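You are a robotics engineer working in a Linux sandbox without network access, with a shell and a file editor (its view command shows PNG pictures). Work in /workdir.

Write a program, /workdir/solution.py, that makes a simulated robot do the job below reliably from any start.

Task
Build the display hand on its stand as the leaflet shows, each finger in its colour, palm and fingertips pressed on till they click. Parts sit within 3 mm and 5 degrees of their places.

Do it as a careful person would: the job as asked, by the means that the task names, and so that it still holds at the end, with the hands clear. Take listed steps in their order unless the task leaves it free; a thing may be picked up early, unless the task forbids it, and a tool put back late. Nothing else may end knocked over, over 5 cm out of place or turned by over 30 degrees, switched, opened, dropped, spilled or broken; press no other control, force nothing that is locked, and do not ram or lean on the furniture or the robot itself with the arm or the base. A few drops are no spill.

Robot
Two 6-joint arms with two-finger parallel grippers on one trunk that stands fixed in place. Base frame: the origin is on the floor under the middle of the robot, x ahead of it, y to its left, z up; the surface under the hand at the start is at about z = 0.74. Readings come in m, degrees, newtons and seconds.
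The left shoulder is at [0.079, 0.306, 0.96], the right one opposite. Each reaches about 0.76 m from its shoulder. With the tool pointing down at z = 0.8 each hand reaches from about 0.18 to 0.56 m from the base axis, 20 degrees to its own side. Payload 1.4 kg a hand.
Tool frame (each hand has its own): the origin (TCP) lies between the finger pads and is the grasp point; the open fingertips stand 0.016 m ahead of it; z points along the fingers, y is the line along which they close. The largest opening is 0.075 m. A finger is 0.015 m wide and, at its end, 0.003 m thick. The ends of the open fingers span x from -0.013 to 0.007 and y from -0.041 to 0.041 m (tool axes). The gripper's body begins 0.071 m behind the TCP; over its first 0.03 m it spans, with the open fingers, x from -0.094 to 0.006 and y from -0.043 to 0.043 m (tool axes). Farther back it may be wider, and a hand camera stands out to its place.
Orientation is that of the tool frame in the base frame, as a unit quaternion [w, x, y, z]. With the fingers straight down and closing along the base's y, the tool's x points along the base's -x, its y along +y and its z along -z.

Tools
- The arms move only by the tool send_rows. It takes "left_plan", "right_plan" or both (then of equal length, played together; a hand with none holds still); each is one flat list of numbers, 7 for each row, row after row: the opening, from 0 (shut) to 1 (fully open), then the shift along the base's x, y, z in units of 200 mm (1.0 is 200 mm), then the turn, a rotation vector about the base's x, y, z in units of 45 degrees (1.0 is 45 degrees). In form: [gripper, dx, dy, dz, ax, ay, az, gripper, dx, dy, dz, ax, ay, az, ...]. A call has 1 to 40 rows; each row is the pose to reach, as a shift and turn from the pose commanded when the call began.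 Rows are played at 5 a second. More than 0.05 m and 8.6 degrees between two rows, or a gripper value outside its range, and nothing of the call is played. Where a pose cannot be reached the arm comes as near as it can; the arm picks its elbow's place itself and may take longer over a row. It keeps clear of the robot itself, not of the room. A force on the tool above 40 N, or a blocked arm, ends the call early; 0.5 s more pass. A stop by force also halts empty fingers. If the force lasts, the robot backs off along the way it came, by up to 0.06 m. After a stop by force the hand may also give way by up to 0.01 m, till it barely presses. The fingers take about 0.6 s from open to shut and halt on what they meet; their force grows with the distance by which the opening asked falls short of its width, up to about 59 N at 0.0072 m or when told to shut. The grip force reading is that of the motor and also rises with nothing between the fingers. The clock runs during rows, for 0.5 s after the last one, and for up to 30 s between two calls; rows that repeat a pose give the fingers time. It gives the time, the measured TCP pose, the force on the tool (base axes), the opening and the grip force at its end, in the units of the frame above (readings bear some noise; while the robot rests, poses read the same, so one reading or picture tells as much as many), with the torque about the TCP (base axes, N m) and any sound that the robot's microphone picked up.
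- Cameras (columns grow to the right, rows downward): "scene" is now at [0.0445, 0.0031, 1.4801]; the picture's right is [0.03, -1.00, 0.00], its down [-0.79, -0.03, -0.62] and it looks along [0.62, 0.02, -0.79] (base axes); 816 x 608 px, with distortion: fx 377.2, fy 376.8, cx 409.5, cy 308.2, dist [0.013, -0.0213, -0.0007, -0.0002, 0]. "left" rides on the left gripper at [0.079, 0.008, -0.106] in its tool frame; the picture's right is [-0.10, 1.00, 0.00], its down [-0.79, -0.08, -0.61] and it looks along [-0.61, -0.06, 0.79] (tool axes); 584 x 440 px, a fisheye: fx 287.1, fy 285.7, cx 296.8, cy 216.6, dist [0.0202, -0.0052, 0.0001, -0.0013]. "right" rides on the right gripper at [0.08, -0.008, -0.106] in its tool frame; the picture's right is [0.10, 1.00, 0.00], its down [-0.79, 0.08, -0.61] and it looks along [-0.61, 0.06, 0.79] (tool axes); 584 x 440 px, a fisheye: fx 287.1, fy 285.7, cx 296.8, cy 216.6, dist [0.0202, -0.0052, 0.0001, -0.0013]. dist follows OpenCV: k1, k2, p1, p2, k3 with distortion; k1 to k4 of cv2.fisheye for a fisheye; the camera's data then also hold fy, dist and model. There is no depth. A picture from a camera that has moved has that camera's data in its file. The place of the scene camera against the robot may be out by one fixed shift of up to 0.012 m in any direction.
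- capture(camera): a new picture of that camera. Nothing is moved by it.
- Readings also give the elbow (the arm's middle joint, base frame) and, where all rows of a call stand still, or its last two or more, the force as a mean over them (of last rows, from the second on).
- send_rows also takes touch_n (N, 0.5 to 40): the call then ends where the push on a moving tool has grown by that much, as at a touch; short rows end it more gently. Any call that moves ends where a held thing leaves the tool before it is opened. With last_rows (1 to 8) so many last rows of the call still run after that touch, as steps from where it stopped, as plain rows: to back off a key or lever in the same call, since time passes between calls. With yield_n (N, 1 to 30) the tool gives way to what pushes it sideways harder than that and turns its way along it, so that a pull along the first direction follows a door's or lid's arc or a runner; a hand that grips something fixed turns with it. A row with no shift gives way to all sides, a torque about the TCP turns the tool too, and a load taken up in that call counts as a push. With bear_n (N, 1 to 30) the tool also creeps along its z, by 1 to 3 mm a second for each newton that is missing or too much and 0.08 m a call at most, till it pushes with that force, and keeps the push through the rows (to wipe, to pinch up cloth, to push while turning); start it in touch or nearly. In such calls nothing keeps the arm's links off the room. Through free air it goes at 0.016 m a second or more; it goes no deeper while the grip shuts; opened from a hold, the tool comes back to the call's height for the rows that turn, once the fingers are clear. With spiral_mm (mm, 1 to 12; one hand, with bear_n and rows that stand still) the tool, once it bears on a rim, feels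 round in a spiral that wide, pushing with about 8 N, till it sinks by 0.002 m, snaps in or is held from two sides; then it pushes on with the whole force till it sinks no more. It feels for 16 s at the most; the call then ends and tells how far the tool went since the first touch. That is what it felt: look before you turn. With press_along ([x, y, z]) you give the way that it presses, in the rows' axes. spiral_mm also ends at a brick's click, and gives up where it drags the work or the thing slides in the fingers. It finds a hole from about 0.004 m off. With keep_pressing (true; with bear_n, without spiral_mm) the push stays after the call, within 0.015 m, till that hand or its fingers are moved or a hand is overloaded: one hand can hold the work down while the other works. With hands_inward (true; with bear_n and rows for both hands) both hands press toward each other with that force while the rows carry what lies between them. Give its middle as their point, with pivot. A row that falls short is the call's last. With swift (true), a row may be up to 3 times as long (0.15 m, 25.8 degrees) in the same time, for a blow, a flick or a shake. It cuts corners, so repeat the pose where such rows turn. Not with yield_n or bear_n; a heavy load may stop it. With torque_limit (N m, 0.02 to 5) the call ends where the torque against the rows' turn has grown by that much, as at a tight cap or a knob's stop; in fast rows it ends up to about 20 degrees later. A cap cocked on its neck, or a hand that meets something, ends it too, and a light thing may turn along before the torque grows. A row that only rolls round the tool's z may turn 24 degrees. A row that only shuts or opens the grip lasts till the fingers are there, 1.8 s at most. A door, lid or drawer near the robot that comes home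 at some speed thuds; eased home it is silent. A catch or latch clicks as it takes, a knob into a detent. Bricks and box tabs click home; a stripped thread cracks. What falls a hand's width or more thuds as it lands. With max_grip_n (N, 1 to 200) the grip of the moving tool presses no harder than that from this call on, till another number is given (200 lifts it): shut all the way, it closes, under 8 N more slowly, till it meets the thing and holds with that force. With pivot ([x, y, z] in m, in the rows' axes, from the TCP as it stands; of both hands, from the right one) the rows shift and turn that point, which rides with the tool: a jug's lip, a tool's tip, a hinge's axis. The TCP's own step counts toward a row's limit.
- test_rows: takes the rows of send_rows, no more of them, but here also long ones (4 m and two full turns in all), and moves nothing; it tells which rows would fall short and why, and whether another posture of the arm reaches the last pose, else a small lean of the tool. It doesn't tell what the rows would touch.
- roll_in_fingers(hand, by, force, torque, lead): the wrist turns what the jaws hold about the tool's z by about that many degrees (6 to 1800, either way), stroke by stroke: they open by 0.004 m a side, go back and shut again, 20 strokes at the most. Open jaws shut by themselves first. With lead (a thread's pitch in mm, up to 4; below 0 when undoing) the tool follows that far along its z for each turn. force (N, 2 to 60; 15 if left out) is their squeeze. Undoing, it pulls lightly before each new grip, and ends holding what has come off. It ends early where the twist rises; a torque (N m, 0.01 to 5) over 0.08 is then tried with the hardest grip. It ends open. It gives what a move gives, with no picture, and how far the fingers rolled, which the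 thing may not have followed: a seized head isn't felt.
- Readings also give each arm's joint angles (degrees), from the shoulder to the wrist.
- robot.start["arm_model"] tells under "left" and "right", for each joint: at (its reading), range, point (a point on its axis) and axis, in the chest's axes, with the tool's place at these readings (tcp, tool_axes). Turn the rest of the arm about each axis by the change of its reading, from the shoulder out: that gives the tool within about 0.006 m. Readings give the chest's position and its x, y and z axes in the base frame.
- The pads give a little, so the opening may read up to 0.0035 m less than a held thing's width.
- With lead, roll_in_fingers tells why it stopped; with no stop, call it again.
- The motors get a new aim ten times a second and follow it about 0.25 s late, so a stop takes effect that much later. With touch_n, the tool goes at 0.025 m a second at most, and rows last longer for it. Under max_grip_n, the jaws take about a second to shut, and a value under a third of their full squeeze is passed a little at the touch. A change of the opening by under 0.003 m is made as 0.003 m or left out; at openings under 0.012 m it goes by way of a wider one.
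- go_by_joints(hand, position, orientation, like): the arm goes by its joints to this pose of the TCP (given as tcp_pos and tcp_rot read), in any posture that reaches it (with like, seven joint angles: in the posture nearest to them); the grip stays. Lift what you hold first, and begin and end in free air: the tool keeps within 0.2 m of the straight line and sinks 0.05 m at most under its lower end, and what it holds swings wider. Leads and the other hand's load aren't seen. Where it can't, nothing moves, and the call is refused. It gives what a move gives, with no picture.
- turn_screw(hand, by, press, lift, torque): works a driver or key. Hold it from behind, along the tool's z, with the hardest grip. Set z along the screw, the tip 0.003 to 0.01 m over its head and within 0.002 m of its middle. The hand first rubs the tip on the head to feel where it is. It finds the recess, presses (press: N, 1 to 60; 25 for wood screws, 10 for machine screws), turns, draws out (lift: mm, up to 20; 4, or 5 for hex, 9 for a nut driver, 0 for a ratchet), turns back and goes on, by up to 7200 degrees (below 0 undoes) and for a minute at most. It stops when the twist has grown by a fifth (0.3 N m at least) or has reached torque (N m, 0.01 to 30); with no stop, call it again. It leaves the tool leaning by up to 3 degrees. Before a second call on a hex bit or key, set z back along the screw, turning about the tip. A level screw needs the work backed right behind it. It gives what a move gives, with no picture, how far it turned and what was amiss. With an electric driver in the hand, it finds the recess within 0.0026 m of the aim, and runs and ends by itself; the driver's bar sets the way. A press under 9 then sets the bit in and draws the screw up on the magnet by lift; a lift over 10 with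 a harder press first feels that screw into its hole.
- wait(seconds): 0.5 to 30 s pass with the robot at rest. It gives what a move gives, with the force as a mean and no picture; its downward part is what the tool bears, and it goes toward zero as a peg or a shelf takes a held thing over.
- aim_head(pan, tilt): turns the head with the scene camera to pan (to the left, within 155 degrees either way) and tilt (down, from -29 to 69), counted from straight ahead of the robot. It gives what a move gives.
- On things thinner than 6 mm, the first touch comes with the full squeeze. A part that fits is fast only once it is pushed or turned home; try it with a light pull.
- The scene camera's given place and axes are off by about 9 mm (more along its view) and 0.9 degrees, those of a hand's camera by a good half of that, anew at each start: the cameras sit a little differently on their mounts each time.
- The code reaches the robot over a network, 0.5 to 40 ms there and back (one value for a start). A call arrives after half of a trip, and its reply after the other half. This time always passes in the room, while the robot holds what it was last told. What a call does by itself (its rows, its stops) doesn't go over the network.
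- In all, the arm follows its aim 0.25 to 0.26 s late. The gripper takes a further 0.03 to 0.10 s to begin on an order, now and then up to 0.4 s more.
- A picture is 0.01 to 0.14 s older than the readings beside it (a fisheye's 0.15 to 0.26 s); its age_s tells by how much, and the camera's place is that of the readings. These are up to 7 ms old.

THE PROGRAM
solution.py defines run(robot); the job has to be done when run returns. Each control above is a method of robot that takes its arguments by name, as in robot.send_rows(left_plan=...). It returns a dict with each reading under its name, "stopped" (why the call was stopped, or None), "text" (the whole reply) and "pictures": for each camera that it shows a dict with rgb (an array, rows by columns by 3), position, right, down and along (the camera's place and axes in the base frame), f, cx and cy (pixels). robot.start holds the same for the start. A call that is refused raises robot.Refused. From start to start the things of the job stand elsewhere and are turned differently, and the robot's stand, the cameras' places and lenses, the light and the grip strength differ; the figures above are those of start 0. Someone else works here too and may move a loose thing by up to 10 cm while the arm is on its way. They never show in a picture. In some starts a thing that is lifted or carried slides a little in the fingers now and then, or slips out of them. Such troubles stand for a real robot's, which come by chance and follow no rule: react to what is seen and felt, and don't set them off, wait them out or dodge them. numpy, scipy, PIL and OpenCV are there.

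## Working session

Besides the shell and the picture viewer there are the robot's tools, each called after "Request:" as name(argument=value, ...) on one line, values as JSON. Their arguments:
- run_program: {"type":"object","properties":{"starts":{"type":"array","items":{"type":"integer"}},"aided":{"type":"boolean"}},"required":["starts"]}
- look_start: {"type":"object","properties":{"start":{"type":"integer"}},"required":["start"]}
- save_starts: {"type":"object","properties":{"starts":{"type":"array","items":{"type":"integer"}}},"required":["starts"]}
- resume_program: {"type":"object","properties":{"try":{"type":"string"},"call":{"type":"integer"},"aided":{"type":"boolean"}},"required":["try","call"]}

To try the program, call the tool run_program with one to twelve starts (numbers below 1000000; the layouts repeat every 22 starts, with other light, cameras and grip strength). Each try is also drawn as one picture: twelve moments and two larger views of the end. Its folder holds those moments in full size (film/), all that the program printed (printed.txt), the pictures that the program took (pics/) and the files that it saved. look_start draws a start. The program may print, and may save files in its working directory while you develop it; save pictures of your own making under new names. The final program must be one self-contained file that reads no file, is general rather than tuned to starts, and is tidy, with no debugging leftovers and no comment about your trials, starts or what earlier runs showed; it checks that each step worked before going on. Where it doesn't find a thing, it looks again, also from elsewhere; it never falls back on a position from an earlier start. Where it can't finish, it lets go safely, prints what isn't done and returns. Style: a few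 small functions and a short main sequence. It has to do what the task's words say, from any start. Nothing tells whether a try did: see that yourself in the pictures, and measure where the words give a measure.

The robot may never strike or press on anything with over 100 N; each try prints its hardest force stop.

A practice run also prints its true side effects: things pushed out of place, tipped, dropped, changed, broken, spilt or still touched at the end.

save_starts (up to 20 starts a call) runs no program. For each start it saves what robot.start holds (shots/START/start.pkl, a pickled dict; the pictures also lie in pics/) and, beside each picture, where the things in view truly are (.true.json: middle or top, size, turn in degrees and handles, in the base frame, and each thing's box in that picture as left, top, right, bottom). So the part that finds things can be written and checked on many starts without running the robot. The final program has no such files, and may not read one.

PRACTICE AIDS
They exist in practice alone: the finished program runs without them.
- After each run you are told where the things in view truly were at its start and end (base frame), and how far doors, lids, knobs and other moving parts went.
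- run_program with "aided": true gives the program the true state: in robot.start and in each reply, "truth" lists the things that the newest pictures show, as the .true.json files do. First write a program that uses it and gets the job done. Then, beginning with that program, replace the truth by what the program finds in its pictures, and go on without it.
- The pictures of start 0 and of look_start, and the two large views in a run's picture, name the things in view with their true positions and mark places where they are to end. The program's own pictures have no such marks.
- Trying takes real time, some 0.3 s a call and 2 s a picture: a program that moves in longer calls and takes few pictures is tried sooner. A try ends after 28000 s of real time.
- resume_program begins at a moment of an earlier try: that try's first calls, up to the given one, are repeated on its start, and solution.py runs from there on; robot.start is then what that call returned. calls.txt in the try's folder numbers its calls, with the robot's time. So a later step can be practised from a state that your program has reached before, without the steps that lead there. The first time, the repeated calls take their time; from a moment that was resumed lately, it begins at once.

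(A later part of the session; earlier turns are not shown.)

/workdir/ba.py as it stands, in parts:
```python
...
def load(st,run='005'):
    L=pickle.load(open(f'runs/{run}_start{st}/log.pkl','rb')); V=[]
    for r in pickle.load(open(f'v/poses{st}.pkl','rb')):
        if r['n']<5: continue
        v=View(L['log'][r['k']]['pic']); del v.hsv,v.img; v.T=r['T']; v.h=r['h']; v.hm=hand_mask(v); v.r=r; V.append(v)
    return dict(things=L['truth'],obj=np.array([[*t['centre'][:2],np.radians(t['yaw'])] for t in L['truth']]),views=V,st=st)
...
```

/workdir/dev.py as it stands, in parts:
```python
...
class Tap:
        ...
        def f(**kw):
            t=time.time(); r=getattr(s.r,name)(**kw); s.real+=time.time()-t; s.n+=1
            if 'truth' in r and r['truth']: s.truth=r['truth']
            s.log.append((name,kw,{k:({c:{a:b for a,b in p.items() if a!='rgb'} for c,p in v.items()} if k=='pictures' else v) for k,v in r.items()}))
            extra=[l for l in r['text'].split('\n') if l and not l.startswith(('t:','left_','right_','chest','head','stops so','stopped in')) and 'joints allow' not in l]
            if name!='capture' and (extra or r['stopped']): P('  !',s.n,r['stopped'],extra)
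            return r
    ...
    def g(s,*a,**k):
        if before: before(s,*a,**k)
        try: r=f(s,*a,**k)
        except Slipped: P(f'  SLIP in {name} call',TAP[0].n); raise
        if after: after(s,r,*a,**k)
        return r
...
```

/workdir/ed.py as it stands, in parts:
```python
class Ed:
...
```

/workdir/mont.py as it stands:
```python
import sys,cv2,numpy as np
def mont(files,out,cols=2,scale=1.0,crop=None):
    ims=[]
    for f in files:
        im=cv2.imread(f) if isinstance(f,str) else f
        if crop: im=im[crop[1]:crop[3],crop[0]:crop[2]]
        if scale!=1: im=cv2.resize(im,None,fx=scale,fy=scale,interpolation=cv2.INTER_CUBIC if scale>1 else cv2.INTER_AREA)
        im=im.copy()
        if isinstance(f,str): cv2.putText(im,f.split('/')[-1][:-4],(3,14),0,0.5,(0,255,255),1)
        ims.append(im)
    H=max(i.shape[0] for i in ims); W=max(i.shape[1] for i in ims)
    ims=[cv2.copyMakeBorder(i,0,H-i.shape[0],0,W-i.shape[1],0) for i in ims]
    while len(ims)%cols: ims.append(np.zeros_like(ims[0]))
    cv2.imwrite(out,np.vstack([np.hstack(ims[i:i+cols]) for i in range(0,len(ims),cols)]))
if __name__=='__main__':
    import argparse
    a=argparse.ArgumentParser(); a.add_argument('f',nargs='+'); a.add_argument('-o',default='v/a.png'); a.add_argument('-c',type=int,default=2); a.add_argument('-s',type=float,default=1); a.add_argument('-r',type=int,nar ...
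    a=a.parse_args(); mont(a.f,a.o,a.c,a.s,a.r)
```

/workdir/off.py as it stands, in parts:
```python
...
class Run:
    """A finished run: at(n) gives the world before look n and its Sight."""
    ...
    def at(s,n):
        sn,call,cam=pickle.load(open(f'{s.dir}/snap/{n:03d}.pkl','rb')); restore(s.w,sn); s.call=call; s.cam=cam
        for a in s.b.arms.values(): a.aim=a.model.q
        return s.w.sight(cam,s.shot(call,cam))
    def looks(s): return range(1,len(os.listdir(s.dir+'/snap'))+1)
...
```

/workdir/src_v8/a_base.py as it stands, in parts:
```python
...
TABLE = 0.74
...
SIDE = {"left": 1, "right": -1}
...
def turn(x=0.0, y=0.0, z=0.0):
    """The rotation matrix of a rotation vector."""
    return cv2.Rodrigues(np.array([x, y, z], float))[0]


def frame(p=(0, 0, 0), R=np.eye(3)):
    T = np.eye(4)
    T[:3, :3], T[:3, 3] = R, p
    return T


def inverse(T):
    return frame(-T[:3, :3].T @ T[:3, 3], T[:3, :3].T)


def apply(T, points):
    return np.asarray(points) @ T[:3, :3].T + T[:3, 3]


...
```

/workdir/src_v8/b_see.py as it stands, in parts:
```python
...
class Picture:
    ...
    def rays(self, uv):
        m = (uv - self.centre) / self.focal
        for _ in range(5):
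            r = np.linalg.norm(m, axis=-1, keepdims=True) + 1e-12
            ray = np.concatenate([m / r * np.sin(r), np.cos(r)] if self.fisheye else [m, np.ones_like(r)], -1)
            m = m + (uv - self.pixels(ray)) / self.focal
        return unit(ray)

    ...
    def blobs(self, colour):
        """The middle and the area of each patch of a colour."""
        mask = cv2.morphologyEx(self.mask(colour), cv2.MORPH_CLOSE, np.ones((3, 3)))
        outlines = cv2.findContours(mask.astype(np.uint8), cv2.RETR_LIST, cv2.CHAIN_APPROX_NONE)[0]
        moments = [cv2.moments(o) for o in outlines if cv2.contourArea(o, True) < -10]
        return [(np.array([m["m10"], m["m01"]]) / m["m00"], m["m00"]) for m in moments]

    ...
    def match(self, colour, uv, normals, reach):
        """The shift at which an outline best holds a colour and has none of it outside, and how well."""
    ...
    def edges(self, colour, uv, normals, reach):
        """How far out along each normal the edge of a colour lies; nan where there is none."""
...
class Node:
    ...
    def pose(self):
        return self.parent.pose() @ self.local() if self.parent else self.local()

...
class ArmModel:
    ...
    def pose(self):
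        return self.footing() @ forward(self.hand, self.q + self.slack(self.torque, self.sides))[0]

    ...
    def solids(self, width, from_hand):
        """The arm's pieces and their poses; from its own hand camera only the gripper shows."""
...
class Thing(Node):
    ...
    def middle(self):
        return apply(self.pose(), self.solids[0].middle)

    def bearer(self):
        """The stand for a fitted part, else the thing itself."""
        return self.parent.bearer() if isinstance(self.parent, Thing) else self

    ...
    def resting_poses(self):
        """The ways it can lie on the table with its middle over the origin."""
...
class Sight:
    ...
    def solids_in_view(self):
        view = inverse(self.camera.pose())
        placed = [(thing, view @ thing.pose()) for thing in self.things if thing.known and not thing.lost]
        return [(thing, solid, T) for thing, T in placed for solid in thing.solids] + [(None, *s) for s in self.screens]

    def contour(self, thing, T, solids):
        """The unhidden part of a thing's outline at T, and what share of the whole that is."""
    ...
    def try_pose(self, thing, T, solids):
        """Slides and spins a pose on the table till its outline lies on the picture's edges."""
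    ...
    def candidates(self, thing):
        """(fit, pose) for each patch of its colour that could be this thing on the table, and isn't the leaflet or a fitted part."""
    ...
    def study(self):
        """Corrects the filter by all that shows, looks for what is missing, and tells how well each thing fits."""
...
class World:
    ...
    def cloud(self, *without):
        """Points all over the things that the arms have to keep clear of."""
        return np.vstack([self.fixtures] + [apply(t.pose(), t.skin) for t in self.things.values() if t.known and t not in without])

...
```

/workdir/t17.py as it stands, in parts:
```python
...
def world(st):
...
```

```bash
cd /workdir && sed -n 292,380p src/b_see.py
```

```text
    def gap(self):
        """How far a fitted part shows above its seat."""
        return self.local()[2, 3] - self.pivot[2, 3]

    def lies(self):
        return bool(abs(self.pose()[2, 2]) < 0.5)

    def resting_poses(self):
        """The ways it can lie on the table with its middle over the origin."""
        yaws = np.arange(0, 360, 15 if self.round else 6) * DEG
        turns = [np.eye(3)] if self.round else [turn(z=yaw) for yaw in yaws]
        if self.round and self.may_lie:
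            turns += [turn(z=yaw) @ turn(y=np.pi / 2) for yaw in yaws]
        middle, corners = self.solids[0].middle, self.solids[0].corners
        return [frame(np.r_[-(R @ middle)[:2], TABLE - (corners @ R[2]).min()], R) for R in turns]

    def stop_poses(self):
        """The ways to set it down between two grips: upright, or lying if it lies now."""
        poses = self.resting_poses()
        return poses[:1] + poses[1::3] * self.lies() if self.round else poses[::5]

    def unsettle(self, mm):
        """Allows for its having slid by some mm: on the table, on its pin or between the fingers."""
        if self.parent is None:
            spins = min(mm * 0.04 / self.solids[0].reach, 10) * (not self.round or self.lies())
            self.loosen([mm, mm, 0, 0, 0, spins])
        elif isinstance(self.parent, Thing):
            self.loosen(np.multiply(mm, [0.1, 0.1, 1, 0.1, 0.1, 0 if self.round else 0.5]))
        else:
            self.loosen(np.multiply(mm, [1, 0.1, 1, 0.2, 2, 0.2] if self.round else [1, 0.1, 1, 0.7, 2, 0.7]))

    def lay(self, T, spread=10):
        """Takes it to rest on the table at about T."""
        self.put(None, T, [0, 0, 0.1, 0, 0, 0], apply(T, self.solids[0].middle))
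        self.unsettle(spread)
        self.known, self.lost, self.may_have_toppled = True, False, self.round and self.may_lie

    def drop(self):
        """Takes it to have fallen to somewhere on the table."""
        self.lay(frame(self.middle() * (1, 1, 0)) @ self.resting_poses()[0])
        self.lost = True


class Sight:
    """Finds the things in one picture and corrects the filter by their outlines."""

    def __init__(self, world, picture, camera, screens):
        self.world, self.belief, self.things = world, world.belief, list(world.things.values())
        self.picture, self.camera, self.screens = picture, camera, screens
        self.fits, self.expected = {}, set()

    def colour(self, thing):
        """Seen from below, a held fingertip lies in the gripper's shade."""
        shaded = thing.colour == "blue" and thing.parent is self.camera.parent and thing.middle()[2] > self.camera.pose()[2, 3]
        return "dark" if shaded else thing.colour

    def solids_in_view(self):
        view = inverse(self.camera.pose())
        placed = [(thing, view @ thing.pose()) for thing in self.things if thing.known and not thing.lost]
        return [(thing, solid, T) for thing, T in placed for solid in thing.solids] + [(None, *s) for s in self.screens]

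    def contour(self, thing, T, solids):
        """The unhidden part of a thing's outline at T, and what share of the whole that is."""
        pieces = [(s, self.picture.outline(apply(T, s.corners))) for s in thing.solids if not s.shiny]
        X, uv, normals = (np.vstack(column) for column in zip(*(piece for _, piece in pieces)))
        owner = np.concatenate([np.full(len(piece[0]), thing.solids.index(s)) for s, piece in pieces])
        seen, outer = self.picture.shows(uv), np.ones(len(uv), bool)
        if seen.any():
            rays, depth = self.picture.rays(uv + 2 * normals), np.linalg.norm(X, axis=1)
            for index, solid in enumerate(thing.solids if not thing.round else []):
                outer &= (owner == index) | np.isinf(solid.entered_at(inverse(T)[:3, 3], rays @ T[:3, :3]))
            nearest, alike = np.full(len(uv), np.inf), np.zeros(len(uv), bool)
            for other, solid, S in solids:
                middle = apply(S, solid.middle)
                if other is not thing and (middle @ middle - (rays @ middle).max() ** 2) < solid.reach ** 2:
                    entry = solid.entered_at(inverse(S)[:3, 3], rays @ S[:3, :3])
                    colour = "white" if solid.shiny else other.colour if other else "dark"
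                    alike[entry < nearest], nearest = colour == self.colour(thing), np.minimum(nearest, entry)
            seen &= ~alike & (nearest > depth + 1 * MM)
        seen &= outer
        return X[seen], uv[seen], normals[seen], seen.sum() / max(outer.sum(), 1)

    def relative(self, thing):
        view = inverse(self.camera.pose())
        return view @ thing.pose(), adjoint(view) @ (thing.twists() - self.camera.twists())

    def sight_roughly(self, ignored):
        """Looks for each thing, the largest first, as far around its place as the filter leaves open."""
```

```bash
cd /workdir && ls runs/047_start92 && grep -n "INJECT" runs/047_start92/out.txt; tail -50 runs/047_start92/out.txt | cut -c1-260; cat off.py
```

```text
calls.txt
film
film.png
log.pkl
out.txt
pics
printed.txt
see
snap
solution.py
20:  INJECT stand shift [-0.07  0.05]
215:  INJECT stand shift [-0.04  0.05]
  MISS (0, 2.5) [-0.35  2.36 67.56] [-5.7, 2.9, -2.8]
  look 121 call 312 l 6 min 0.85 d 0.5 0.17 held 0.91 d[-0.06  0.01  0.11] [-0.    0.1   0.05]
  look 122 call 313 s 7 min 0.69 d 0.0 0.00 held 0.69 d[-0.03 -0.01 -0.01] [-0.01 -0.05 -0.02]
   nudge [2.43 0.66] rot 0.4
  look 123 call 315 l 6 min 0.89 d 0.4 0.13 held 0.89 d[-0.04  0.01  0.13] [-0.01  0.01  0.05]
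  look 124 call 316 s 7 min 0.84 d 0.0 0.00 held 0.84 d[ 0.02 -0.   -0.02] [-0.    0.05 -0.02] lost ['stand']
   nudge [0.97 0.53] rot 0.9
  look 125 call 318 l 6 min 0.90 d 0.1 0.04 held 0.91 d[-0.05  0.01  0.07] [ 0.01 -0.05  0.05] lost ['stand']
  look 126 call 319 s 7 min 0.82 d 0.0 0.00 held 0.82 d[ 0.04 -0.   -0.05] [-0.    0.02 -0.01] lost ['stand']
   nudge [0.53] rot 1.0
  MISS (0, -2.5) [-0.08 -3.38 67.35] [-0.7, 0.3, 0.8]
  look 127 call 321 l 6 min 0.88 d 0.3 0.08 held 0.88 d[-0.03  0.01  0.06] [-0.    0.04  0.05] lost ['stand']
  look 128 call 322 s 7 min 0.81 d 0.0 0.00 held 0.81 d[ 0.04 -0.   -0.06] [-0.01 -0.03 -0.01] lost ['stand']
   nudge [2.27 0.78] rot 0.7
  look 129 call 324 l 6 min 0.85 d 0.1 0.03 held 0.85 d[-0.02  0.01 -0.02] [0.02 0.11 0.02] lost ['stand']
  look 130 call 325 s 7 min 0.83 d 0.0 0.00 held 0.83 d[ 0.03 -0.   -0.06] [-0.   -0.02 -0.01] lost ['stand']
   nudge [1.04 0.56] rot 1.0
  look 131 call 327 l 6 min 0.86 d 0.3 0.06 held 0.86 d[-0.03  0.01  0.04] [ 0.03 -0.1   0.07] lost ['stand']
  look 132 call 328 s 7 min 0.69 d 0.0 0.00 held 0.69 d[ 0.1  -0.01 -0.15] [ 0.    0.04 -0.01] lost ['stand']
   nudge [0.36] rot 1.0
  MISS (2.5, 0) [ 2.83 -0.5  68.09] [1.3, -1.4, 1.0]
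  look 133 call 330 l 6 min 0.90 d 0.5 0.11 held 0.90 d[-0.08  0.01  0.13] [ 0.01 -0.13  0.05] lost ['stand']
  look 134 call 331 s 7 min 0.88 d 0.0 0.00 held 0.88 d[ 0.02 -0.   -0.03] [-0.   -0.   -0.01] lost ['stand']
   nudge [1.89 0.29] rot 1.1
  look 135 call 333 l 6 min 0.91 d 0.1 0.03 held 0.91 d[-0.06  0.01  0.06] [ 0.02 -0.13  0.04] lost ['stand']
  look 136 call 334 s 7 min 0.85 d 0.0 0.00 held 0.85 d[ 0. -0. -0.] [ 0.01 -0.    0.01] lost ['stand']
   nudge [0.26] rot 1.1
  MISS (-2.5, 0) [-2.4  -0.57 66.9 ] [1.1, -0.7, -0.2]
  look 137 call 337 l 3 min 0.90 d 0.7 0.18 held 0.90 d[-0.06 -0.    0.11] [0.01 0.06 0.04] lost ['stand']
  look 138 call 341 l 3 min 0.90 d 0.3 0.07 lost ['stand']
 OVERVIEW ['stand']
  look 139 call 343 s 11 min 0.92 d 0.0 0.00 lost ['stand']
  NOW long green segment [0.55 0.23 0.76] [0. 0. 1.] 
   true long green segment [543. 238. 756.] yaw 115.0 tilt 0 z [740. 772.] | est-true [ 5.93 -4.8  -0.03] tilt 0.0
 OVERVIEW ['stand']
  look 140 call 344 s 11 min 0.93 d 0.0 0.00 lost ['stand']
 OVERVIEW ['stand']
  look 141 call 345 s 11 min 0.91 d 0.0 0.00 lost ['stand']
  look 142 call 347 l 3 min 0.94 d 0.2 0.06 lost ['stand']
  look 143 call 349 l 6 min 0.93 d 0.3 0.09 lost ['stand']
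  look 144 call 351 l 6 min 0.93 d 0.8 0.20 lost ['stand']
  look 145 call 353 l 5 min 0.90 d 0.6 0.16 lost ['stand']
  look 146 call 356 r 4 min 0.92 d 0.6 0.14 lost ['stand']
  look 147 call 358 r 4 min 0.91 d 0.4 0.10 lost ['stand']
  look 148 call 360 r 3 min 0.92 d 1.4 0.27 lost ['stand']
  look 149 call 362 r 3 min 0.90 d 0.6 0.16 lost ['stand']
 OVERVIEW ['stand']
  look 150 call 364 s 11 min 0.94 d 0.0 0.00 lost ['stand']
END ['short red segment', 'short yellow segment', 'long green segment', 'short green segment', 'long purple segment', 'short purple segment', 'fingertip 1', 'fingertip 2', 'fingertip 3', 'fingertip 4', 'fingertip 5']
real 614 in calls 307 calls 364 looks 150
import glob
for f in sorted(glob.glob('/workdir/src/*.py')): exec(compile(open(f).read(),f,'exec'))
exec(open('/workdir/dbg.py').read())
from mont import mont
class Fake:
    Refused=Exception
    def __init__(s,st): s.start=pickle.load(open(f'/workdir/shots/{st}/start.pkl','rb'))
import json,os
class Run:
    """A finished run: at(n) gives the world before look n and its Sight."""
    def __init__(s,name):
        s.dir=glob.glob(f'/workdir/runs/{name}*')[0]; s.log=pickle.load(open(s.dir+'/log.pkl','rb')); s.start=s.log[0][2]; s.b=Builder(s); s.w=s.b.world
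    def shot(s,call,cam):
        if not call: return s.start['pictures'][cam]
        d=dict(s.log[call][2]['pictures'][cam]); k=sum(e[0]=='capture' for e in s.log[:call]); d['rgb']=cv2.imread(sorted(glob.glob(f'{s.dir}/pics/*.png'),key=lambda f:int(os.path.basename(f).split('_')[0]))[3+k])[...,::-1]; return d
    def at(s,n):
        sn,call,cam=pickle.load(open(f'{s.dir}/snap/{n:03d}.pkl','rb')); restore(s.w,sn); s.call=call; s.cam=cam
        for a in s.b.arms.values(): a.aim=a.model.q
        return s.w.sight(cam,s.shot(call,cam))
    def looks(s): return range(1,len(os.listdir(s.dir+'/snap'))+1)
def P(*a): print(*a)
```

```bash
cd /workdir && sed -n 210,240p runs/047_start92/out.txt | cut -c1-240; cat > t90.py <<'E'
from off import *
r=Run('047_start92')
for n in (139,141,143,144):
    s=r.at(n); st=r.w.things['stand']
    print(n,s.cam,st.middle(),st.lost)
    print([(round(f,2),apply(T,st.solids[0].middle).round(3)) for f,T in s.candidates(st)])
    print([(m.round(),a) for m,a in s.picture.blobs('dark')])
E
OMP_NUM_THREADS=1 python3 t90.py; ls runs/047_start92/see | tail -12
```

```text
   wiggle [  0.75   0.44 -12.05]
  in (0, 0) [ 0.21  0.09 28.12] [1.6, -0.7, 2.5]
  look 106 call 283 l 8 min 0.68 d 0.3 0.04
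  SEATED long yellow segment [-0.24  0.02  0.24] call 283
   true long yellow segment [485.  58. 881.] yaw -140.0 tilt 0 z [863. 899.] | est-true [ 3.27 -4.2  -0.47] tilt 0.2
  INJECT stand shift [-0.04  0.05]
MOVE long green segment l30 seat 12 cost 0.1 0.3 h 15 from [0.55 0.23] call 283
  look 107 call 285 l 3 min 0.90 d 0.7 0.12
  look 108 call 287 l 3 min 0.82 d 0.6 0.10
   nudge [1.5  1.27] rot 0.4
  look 109 call 291 l 3 min 0.90 d 0.7 0.12 held 0.90 d[-0.6  -0.1   0.24] [ 0.13 -0.85 -0.04]
  took width 0.0196
  look 110 call 293 l 6 min 0.79 d 1.0 0.17 held 0.87 d[-0.1   0.03  0.08] [-0.13 -0.92  0.07]
  look 111 call 295 l 6 min 0.87 d 0.4 0.11 held 0.87 d[-0.    0.01 -0.04] [ 0.02 -0.09  0.03]
  look 112 call 296 s 7 min 0.71 d 0.0 0.00 held 0.71 d[ 0.18 -0.01 -0.28] [ 0.   -0.08 -0.02]
   nudge [0.9  0.43] rot 0.2
  look 113 call 298 l 6 min 0.89 d 0.4 0.09 held 0.89 d[-0.08  0.01  0.  ] [ 0.03 -0.27  0.02]
  look 114 call 299 s 7 min 0.76 d 0.0 0.00 held 0.76 d[ 0.06 -0.   -0.11] [-0.01 -0.08 -0.03]
   nudge [0.35] rot 0.5
  MISS (0, 0) [ 0.22 -0.13 67.8 ] [-1.0, 0.3, -1.4]
  look 115 call 301 l 6 min 0.89 d 0.1 0.01 held 0.89 d[-0.04  0.01  0.02] [ 0.04 -0.06  0.04]
  look 116 call 302 s 7 min 0.74 d 0.0 0.00 held 0.74 d[ 0.08 -0.   -0.11] [-0.01 -0.01 -0.02]
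   nudge [0.32] rot 0.2
  MISS (0, 0) [ 0.29 -0.54 69.93] [0.6, 0.4, 0.8]
  look 117 call 304 l 6 min 0.88 d 0.4 0.09 held 0.88 d[-0.03  0.   -0.01] [0.06 0.01 0.03]
  look 118 call 305 s 7 min 0.79 d 0.0 0.00 held 0.79 d[ 0.03  0.   -0.02] [-0.02 -0.02 -0.03]
   nudge [3.57 1.17 1.52 0.41] rot 0.6
  look 119 call 309 l 6 min 0.90 d 0.3 0.06 held 0.90 d[-0.07  0.01  0.14] [ 0.   -0.14  0.07]
  look 120 call 310 s 7 min 0.72 d 0.0 0.00 held 0.72 d[ 0.08 -0.01 -0.11] [-0.    0.03 -0.02]
   nudge [0.4] rot 0.6
  MISS (0, 2.5) [-0.35  2.36 67.56] [-5.7, 2.9, -2.8]
139.jpg
140.jpg
141.jpg
142.jpg
143.jpg
144.jpg
145.jpg
146.jpg
147.jpg
148.jpg
149.jpg
150.jpgTraceback (most recent call last):
  File "/workdir/t90.py", line 5, in <module>
    print(n,s.cam,st.middle(),st.lost)
            ^^^^^
AttributeError: 'Sight' object has no attribute 'cam'
```

View /workdir/runs/047_start92/see/139.jpg

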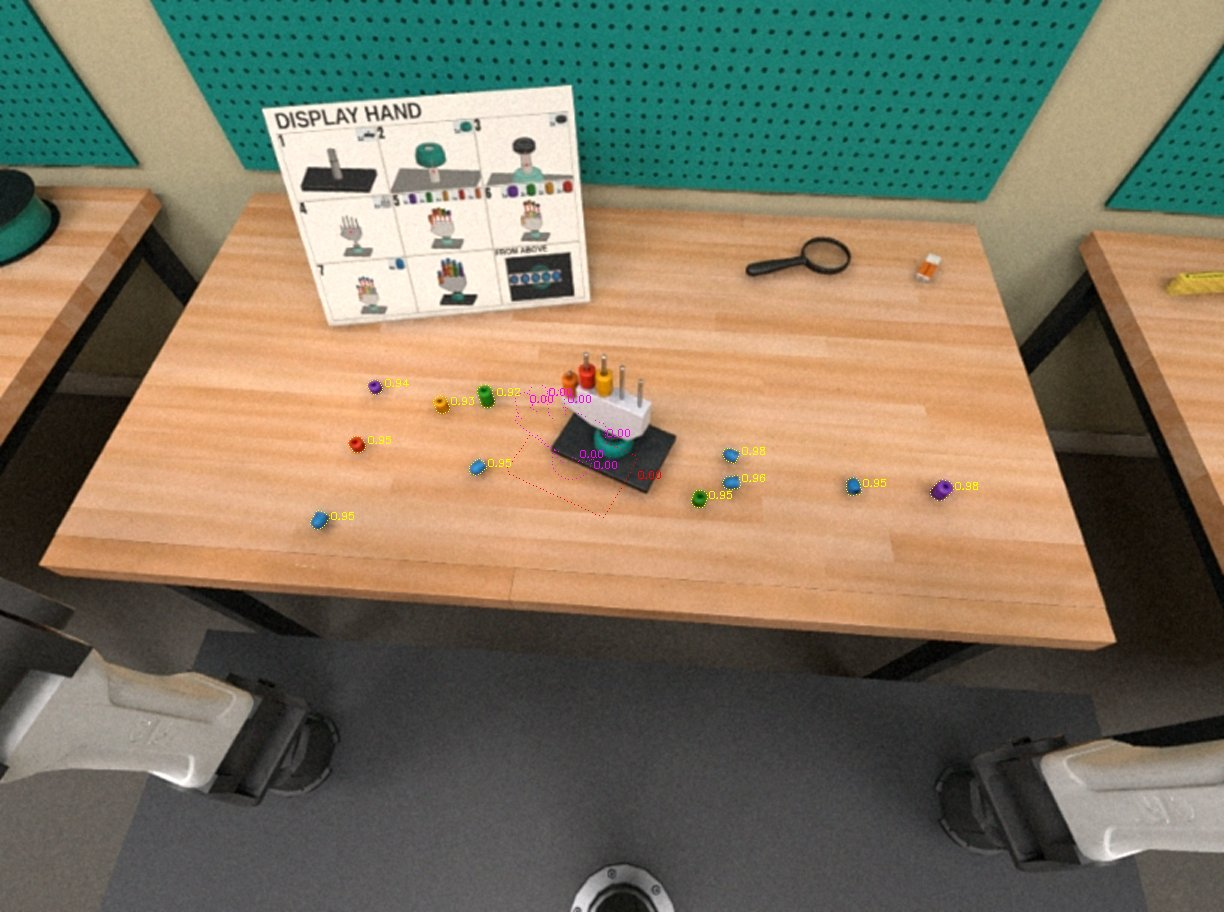

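```bash
cd /workdir && cat > t90.py <<'E'
from off import *
r=Run('047_start92')
for n in (139,141,143,144):
    s=r.at(n); st=r.w.things['stand']; self=s; thing=st
    print(n,r.cam,st.middle(),st.lost)
    print([(round(f,2),apply(T,st.solids[0].middle).round(3)) for f,T in s.candidates(st)])
    camera, solids = self.camera.pose(), self.solids_in_view()
    rests, out = thing.resting_poses(), []
    elsewhere = self.world.cloud(*(other for other in self.things if other.parent is None or other.bearer() is thing)) - camera[:3, 3]
    for middle, area in self.picture.blobs(thing.colour):
        ray = camera[:3, :3] @ self.picture.rays(middle)
        span = (TABLE + thing.height / 2 - camera[2, 3]) / min(ray[2], -1e-3)
        spot, size = camera[:3, 3] + span * ray, thing.solids[0].reach / span * self.picture.focal[0]
        if not (0.1 < spot[0] < 0.9 and abs(spot[1]) < 0.75) or area<100: continue
        print('  blob',middle.round(),area,spot.round(3),area/size**2,np.linalg.norm(np.cross(elsewhere, ray), axis=1).min(initial=1))
        guesses=[]
        for rest in rests:
            T = frame(np.r_[spot[:2], 0]) @ rest
            _, uv, normals, share = self.contour(thing, inverse(camera) @ T, [])
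            if share > 0.55:
                score, shift = self.picture.match(thing.colour, uv, normals, np.ceil(0.3 * size))
                ray = camera[:3, :3] @ self.picture.rays(middle + shift)
                moved = camera[:3, 3] + (spot[2] - camera[2, 3]) / ray[2] * ray
                guesses.append((score, frame(moved - spot) @ T))
        guesses = sorted(guesses, key=lambda g: -g[0])[:6]
        for sc,T in guesses:
            print('     ',round(sc,2),self.try_pose(thing,T,solids)[0],self.contour(thing,inverse(camera)@T,solids)[3],self.try_pose(thing,T,[])[0])
E
OMP_NUM_THREADS=1 python3 t90.py
```

```text
139 scene [0.45 0.1  0.75] True
[(np.float64(0.43), array([0.48, 0.04, 0.75]))]
  blob [411. 302.] 1858.5 [0.47 0.04 0.75] 1.0276386251957148 0.2597750197994835
      0.74 0.43112975109638774 0.7415730337078652 0.539598787954903
      0.74 0.43112975109638774 0.7415730337078652 0.539598787954903
      0.7 0.4307501134617837 0.7415730337078652 0.5410172690609745
      0.7 0.4307501134617837 0.7415730337078652 0.5410172690609745
      0.69 0.4314186261652636 0.7191011235955056 0.5381843248778506
      0.69 0.4314186261652636 0.7191011235955056 0.5381843248778506
  blob [360. 184.] 1109.5 [0.81 0.19 0.75] 0.9980792638185136 0.0011071773123929516
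      0.63 0 1.0 0
      0.63 0 1.0 0
      0.62 0 1.0 0
      0.62 0 1.0 0
      0.61 0 1.0 0
      0.61 0 1.0 0
  blob [525. 177.] 346.5 [ 0.86 -0.23  0.75] 0.3416227602280573 0.30682404068392644
      0.34 0.08903084155729457 1.0 0.08903084155729457
      0.34 0.08903084155729457 1.0 0.08903084155729457
      0.33 0.13839528859484473 1.0 0.13839528859484473
      0.33 0.13839528859484473 1.0 0.13839528859484473
      0.31 0.10522343230478426 1.0 0.10522343230478426
      0.31 0.10522343230478426 1.0 0.10522343230478426
  blob [403. 470.] 171975.0 [0.14 0.03 0.75] 71.14004106357828 0.6233441571524962
      0.21 0 1.0 0
      0.21 0 1.0 0
      0.21 0 1.0 0
      0.21 0 1.0 0
      0.21 0 1.0 0
      0.21 0 1.0 0
141 scene [0.45 0.1  0.75] True
[(np.float64(0.43), array([0.48, 0.04, 0.75]))]
  blob [411. 302.] 1863.0 [0.47 0.04 0.75] 1.03021214619569 0.25956501477536337
      0.74 0.4259610361867371 0.7415730337078652 0.5357459370219134
      0.74 0.4259610361867371 0.7415730337078652 0.5357459370219134
      0.7 0.4076628341914154 0.7415730337078652 0.5355655416421019
      0.7 0.4076628341914154 0.7415730337078652 0.5355655416421019
      0.7 0.4253035404314443 0.7415730337078652 0.5382351120524336
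      0.7 0.4253035404314443 0.7415730337078652 0.5382351120524336
  blob [360. 184.] 1113.0 [0.81 0.19 0.75] 1.001286280820504 0.0010570017810858081
      0.63 0 1.0 0
      0.63 0 1.0 0
      0.61 0 1.0 0
      0.61 0 1.0 0
      0.61 0 1.0 0
      0.61 0 1.0 0
  blob [526. 177.] 348.5 [ 0.86 -0.23  0.75] 0.3438490912637929 0.30709311126925515
      0.33 0.06848886335664557 1.0 0.06848886335664557
      0.33 0.06848886335664557 1.0 0.06848886335664557
      0.33 0.1289618556079518 1.0 0.1289618556079518
      0.33 0.1289618556079518 1.0 0.1289618556079518
      0.3 0.29824031861259515 1.0 0.29824031861259515
      0.3 0.29824031861259515 1.0 0.29824031861259515
  blob [403. 470.] 171987.0 [0.14 0.03 0.75] 71.13119602701524 0.6232672808173093
      0.21 0 1.0 0
      0.21 0 1.0 0
      0.21 0 1.0 0
      0.21 0 1.0 0
      0.21 0 1.0 0
      0.21 0 1.0 0
143 left [0.45 0.1  0.75] True
[]
  blob [552. 195.] 1950.5 [0.83 0.18 0.75] 1.2083576747061702 0.004923243272109582
      0.8 0 0.90625 0
      0.8 0 0.90625 0
      0.76 0 0.8615384615384616 0
      0.76 0 0.8615384615384616 0
      0.74 0 0.9365079365079365 0
      0.74 0 0.9365079365079365 0
  blob [579. 130.] 112.0 [0.76 0.3  0.75] 0.05803893372402154 0.004027971834356811
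  blob [570.  19.] 1124.5 [0.59 0.4  0.75] 0.41331951236661685 0.07405049849911689
  blob [197. 222.] 115280.5 [ 0.26 -0.16  0.75] 40.54284560183456 0.4600156459367083
      0.07 0.01974515613369825 1.0 0.01974515613369825
      0.07 0.01974515613369825 1.0 0.01974515613369825
      0.06 0.012144122429626791 1.0 0.012144122429626791
      0.06 0.012144122429626791 1.0 0.012144122429626791
      0.05 0.05723212464250723 1.0 0.05723212464250723
      0.05 0.05723212464250723 1.0 0.05723212464250723
144 left [0.45 0.1  0.75] True
[(np.float64(0.23), array([ 0.88, -0.27,  0.75])), (0, array([0.47, 0.1 , 0.75]))]
  blob [298. 182.] 252.0 [0.76 0.32 0.75] 0.11564614970299404 0.003681032955193539
      0.29 0 0.7 0
      0.29 0 0.7 0
      0.29 0 0.7901234567901234 0
      0.29 0 0.7901234567901234 0
      0.27 0 0.6875 0
      0.27 0 0.6875 0
  blob [ 36. 178.] 612.5 [ 0.88 -0.26  0.75] 0.5322277316454992 0.22925867691645244
      0.42 0.18421497269340967 0.9473684210526315 0.18421497269340967
      0.42 0.18421497269340967 0.9473684210526315 0.18421497269340967
      0.42 0.20353898727448552 0.9298245614035088 0.20353898727448552
      0.42 0.20353898727448552 0.9298245614035088 0.20353898727448552
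      0.41 0.22994346183865313 1.0 0.22994346183865313
      0.41 0.22994346183865313 1.0 0.22994346183865313
  blob [570.  19.] 1123.5 [0.26 0.52 0.75] 0.3945749727425981 0.409249036075706
  blob [182.  24.] 2787.0 [0.49 0.09 0.75] 0.5277150711295614 0.2417417941621823
      0.42 0 0.10975609756097561 0
      0.42 0 0.10975609756097561 0
      0.4 0 0.1320754716981132 0
      0.4 0 0.1320754716981132 0
      0.38 0 0.1375 0
      0.38 0 0.1375 0
  blob [100.   7.] 506.5 [ 0.48 -0.01  0.75] 0.11079533450647626 0.3069789744936128
  blob [17. 25.] 1867.0 [ 0.5  -0.15  0.75] 0.6071940167533506 0.35905379596958953
```

```bash
cd /workdir && cat > /tmp/p.py <<'E'
from ed import Ed
e=Ed('src/b_see.py')
e('''        """Slides and spins a pose on the table till its outline lies on the picture's edges."""
        view = inverse(self.camera.pose())
''','''        """Slides and spins a pose on the table till its outline lies on the picture's edges; fitted parts go with the stand."""
        view = inverse(self.camera.pose())
        shift = view @ T @ inverse(view @ thing.pose())
        solids = [(other, solid, shift @ S if other and other.bearer() is thing else S) for other, solid, S in solids]
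''')
e('''        rests, out = thing.resting_poses(), []
''','''        rests, out = thing.resting_poses(), []
        if thing.name == "stand" and thing.known:
            rests = [T for T in rests if T[:3, 0] @ thing.pose()[:3, 0] > 0]
''')
e('''            if thing.name == "stand" and thing.known:
                if np.linalg.norm(thing.middle() - spot) > 0.15:
                    continue
                T = T @ frame(R=turn(z=np.pi * (T[:3, 0] @ thing.pose()[:3, 0] < 0)))
''','''            if thing.name == "stand" and thing.known and np.linalg.norm(thing.middle() - spot) > 0.15:
                continue
''')
E
python3 /tmp/p.py 2>&1 || PYTHONPATH=. python3 /tmp/p.py; cat > t91.py <<'E'
from off import *
import sys
for name in ('047_start92','047_start88','047_start89','047_start95','047_start96','047_start90'):
    r=Run(name); rng=np.random.default_rng(0); ok=0;n_=0;bad=[]
    for n in r.looks():
        sn,call,cam=pickle.load(open(f'{r.dir}/snap/{n:03d}.pkl','rb'))
        if cam!='scene' or n<12: continue
        s=r.at(n); st=r.w.things['stand']
        if any(t.parent is r.w.arms[h] for t in r.w.things.values() for h in SIDE): continue
        s.study()
        if st.lost: bad.append((n,'lost')); continue
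        true=st.middle(); a=rng.uniform(0,6.28); d=rng.uniform(.05,.09)*np.array([np.cos(a),np.sin(a),0])
        s=r.at(n); st.pivot=frame(d)@st.pivot; s.study()
        e=np.linalg.norm(st.middle()-true); n_+=1
        if e<.004 and not st.lost: ok+=1
        else: bad.append((n,round(e,3),st.lost))
    print(name,ok,n_,bad,flush=True)
E
OMP_NUM_THREADS=1 python3 t91.py
```

```text
047_start92 5 5 []
047_start88 4 4 []
047_start89 3 3 []
047_start95 5 7 [(134, np.float64(0.163), True), (158, np.float64(0.05), False)]
047_start96 2 2 []
047_start90 6 6 []
```

```bash
cd /workdir && cat > t92.py <<'E'
from off import *
r=Run('047_start92'); s=r.at(139); st=r.w.things['stand']; f=s.study(); print(st.middle(),st.lost,f.get(st))
r=Run('047_start95')
for n in (134,158):
    s=r.at(n); st=r.w.things['stand']; print(st.middle(),st.lost); f=s.study(); print(st.middle(),st.lost,f.get(st), st in s.expected)
E
OMP_NUM_THREADS=1 python3 t92.py; grep -n -B3 -A25 "SLIP" runs/047_start90/out.txt | cut -c1-220
```

```text
[0.48 0.04 0.75] False 0.93395369851998
[ 0.47 -0.09  0.75] True
[ 0.48 -0.    0.75] False 0.9364166149071029 False
[ 0.48 -0.    0.75] False
[ 0.48 -0.    0.75] False 0.9405395578444333 False
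107-  look 60 call 141 r 12 min 0.73 d 0.8 0.15
108-   nudge [0.98] rot 0.2
109-  ! 143 stopped in row 5 (right hand): the held thing left the tool; the commanded pose is now the measured one []
110:  SLIP in take call 143
111-  NOW palm [ 0.5  -0.2   0.77] [0. 0. 1.] lost
112-   true palm [ 479. -211.  809.] yaw -82.0 tilt 0 z [740. 879.] | est-true [11.47  7.49 -0.  ] tilt 0.0
113- OVERVIEW ['palm']
114-  look 61 call 148 s 17 min 0.61 d 0.0 0.00
115-MOVE palm r30 seat 0 cost 0.3 0.2 h 0 from [ 0.5  -0.21] call 148
116-  look 62 call 150 r 11 min 0.70 d 0.8 0.13
117-  look 63 call 152 r 11 min 0.73 d 0.3 0.06
118-   nudge [1.06] rot 0.3
119-  look 64 call 155 r 11 min 0.78 d 0.4 0.12 held 0.78 d[-0.12  0.31 -0.4 ] [-0.11 -0.12 -0.13]
120-  took width 0.0048
121-  look 65 call 157 r 7 min 0.62 d 1.0 0.13 held 0.78 d[ 0.42 -0.01 -0.96] [0.07 0.25 0.04]
122-  look 66 call 159 r 7 min 0.64 d 0.5 0.12 held 0.77 d[ 0.03 -0.03 -0.07] [ 0.02  0.02 -0.01]
123-  look 67 call 160 s 5 min 0.79 d 0.0 0.00 held 0.79 d[-0.1   0.08  0.15] [-0.05 -0.05 -0.01]
124-   nudge [3.7  0.41] rot 0.8
125-  look 68 call 162 r 7 min 0.65 d 0.3 0.13 held 0.77 d[ 0.13 -0.06 -0.09] [ 0.03  0.07 -0.04]
126-  look 69 call 163 s 5 min 0.78 d 0.0 0.00 held 0.78 d[-0.3   0.02  0.21] [-0.02 -0.14  0.  ]
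127-   nudge [0.45] rot 0.7
128-   dip [ 0.97 -0.49 -3.99]
129-   wiggle [  2.19  -0.94 -15.02]
130-  ! 169 None ['heard: snap']
131-   click True pushes 9:2.8,22:1.6
132-  in (0, 0) [ 0.44 -0.56  1.64] [-0.2, 3.2, -0.3]
133-  look 70 call 172 r 7 min 0.67 d 0.4 0.07
134-  SEATED palm [0.03 0.11 0.78] call 172
135-   true palm [280. 203. 862.] yaw -88.0 tilt 0 z [793. 931.] | est-true [11.31 10.95 -0.21] tilt 0.3
```

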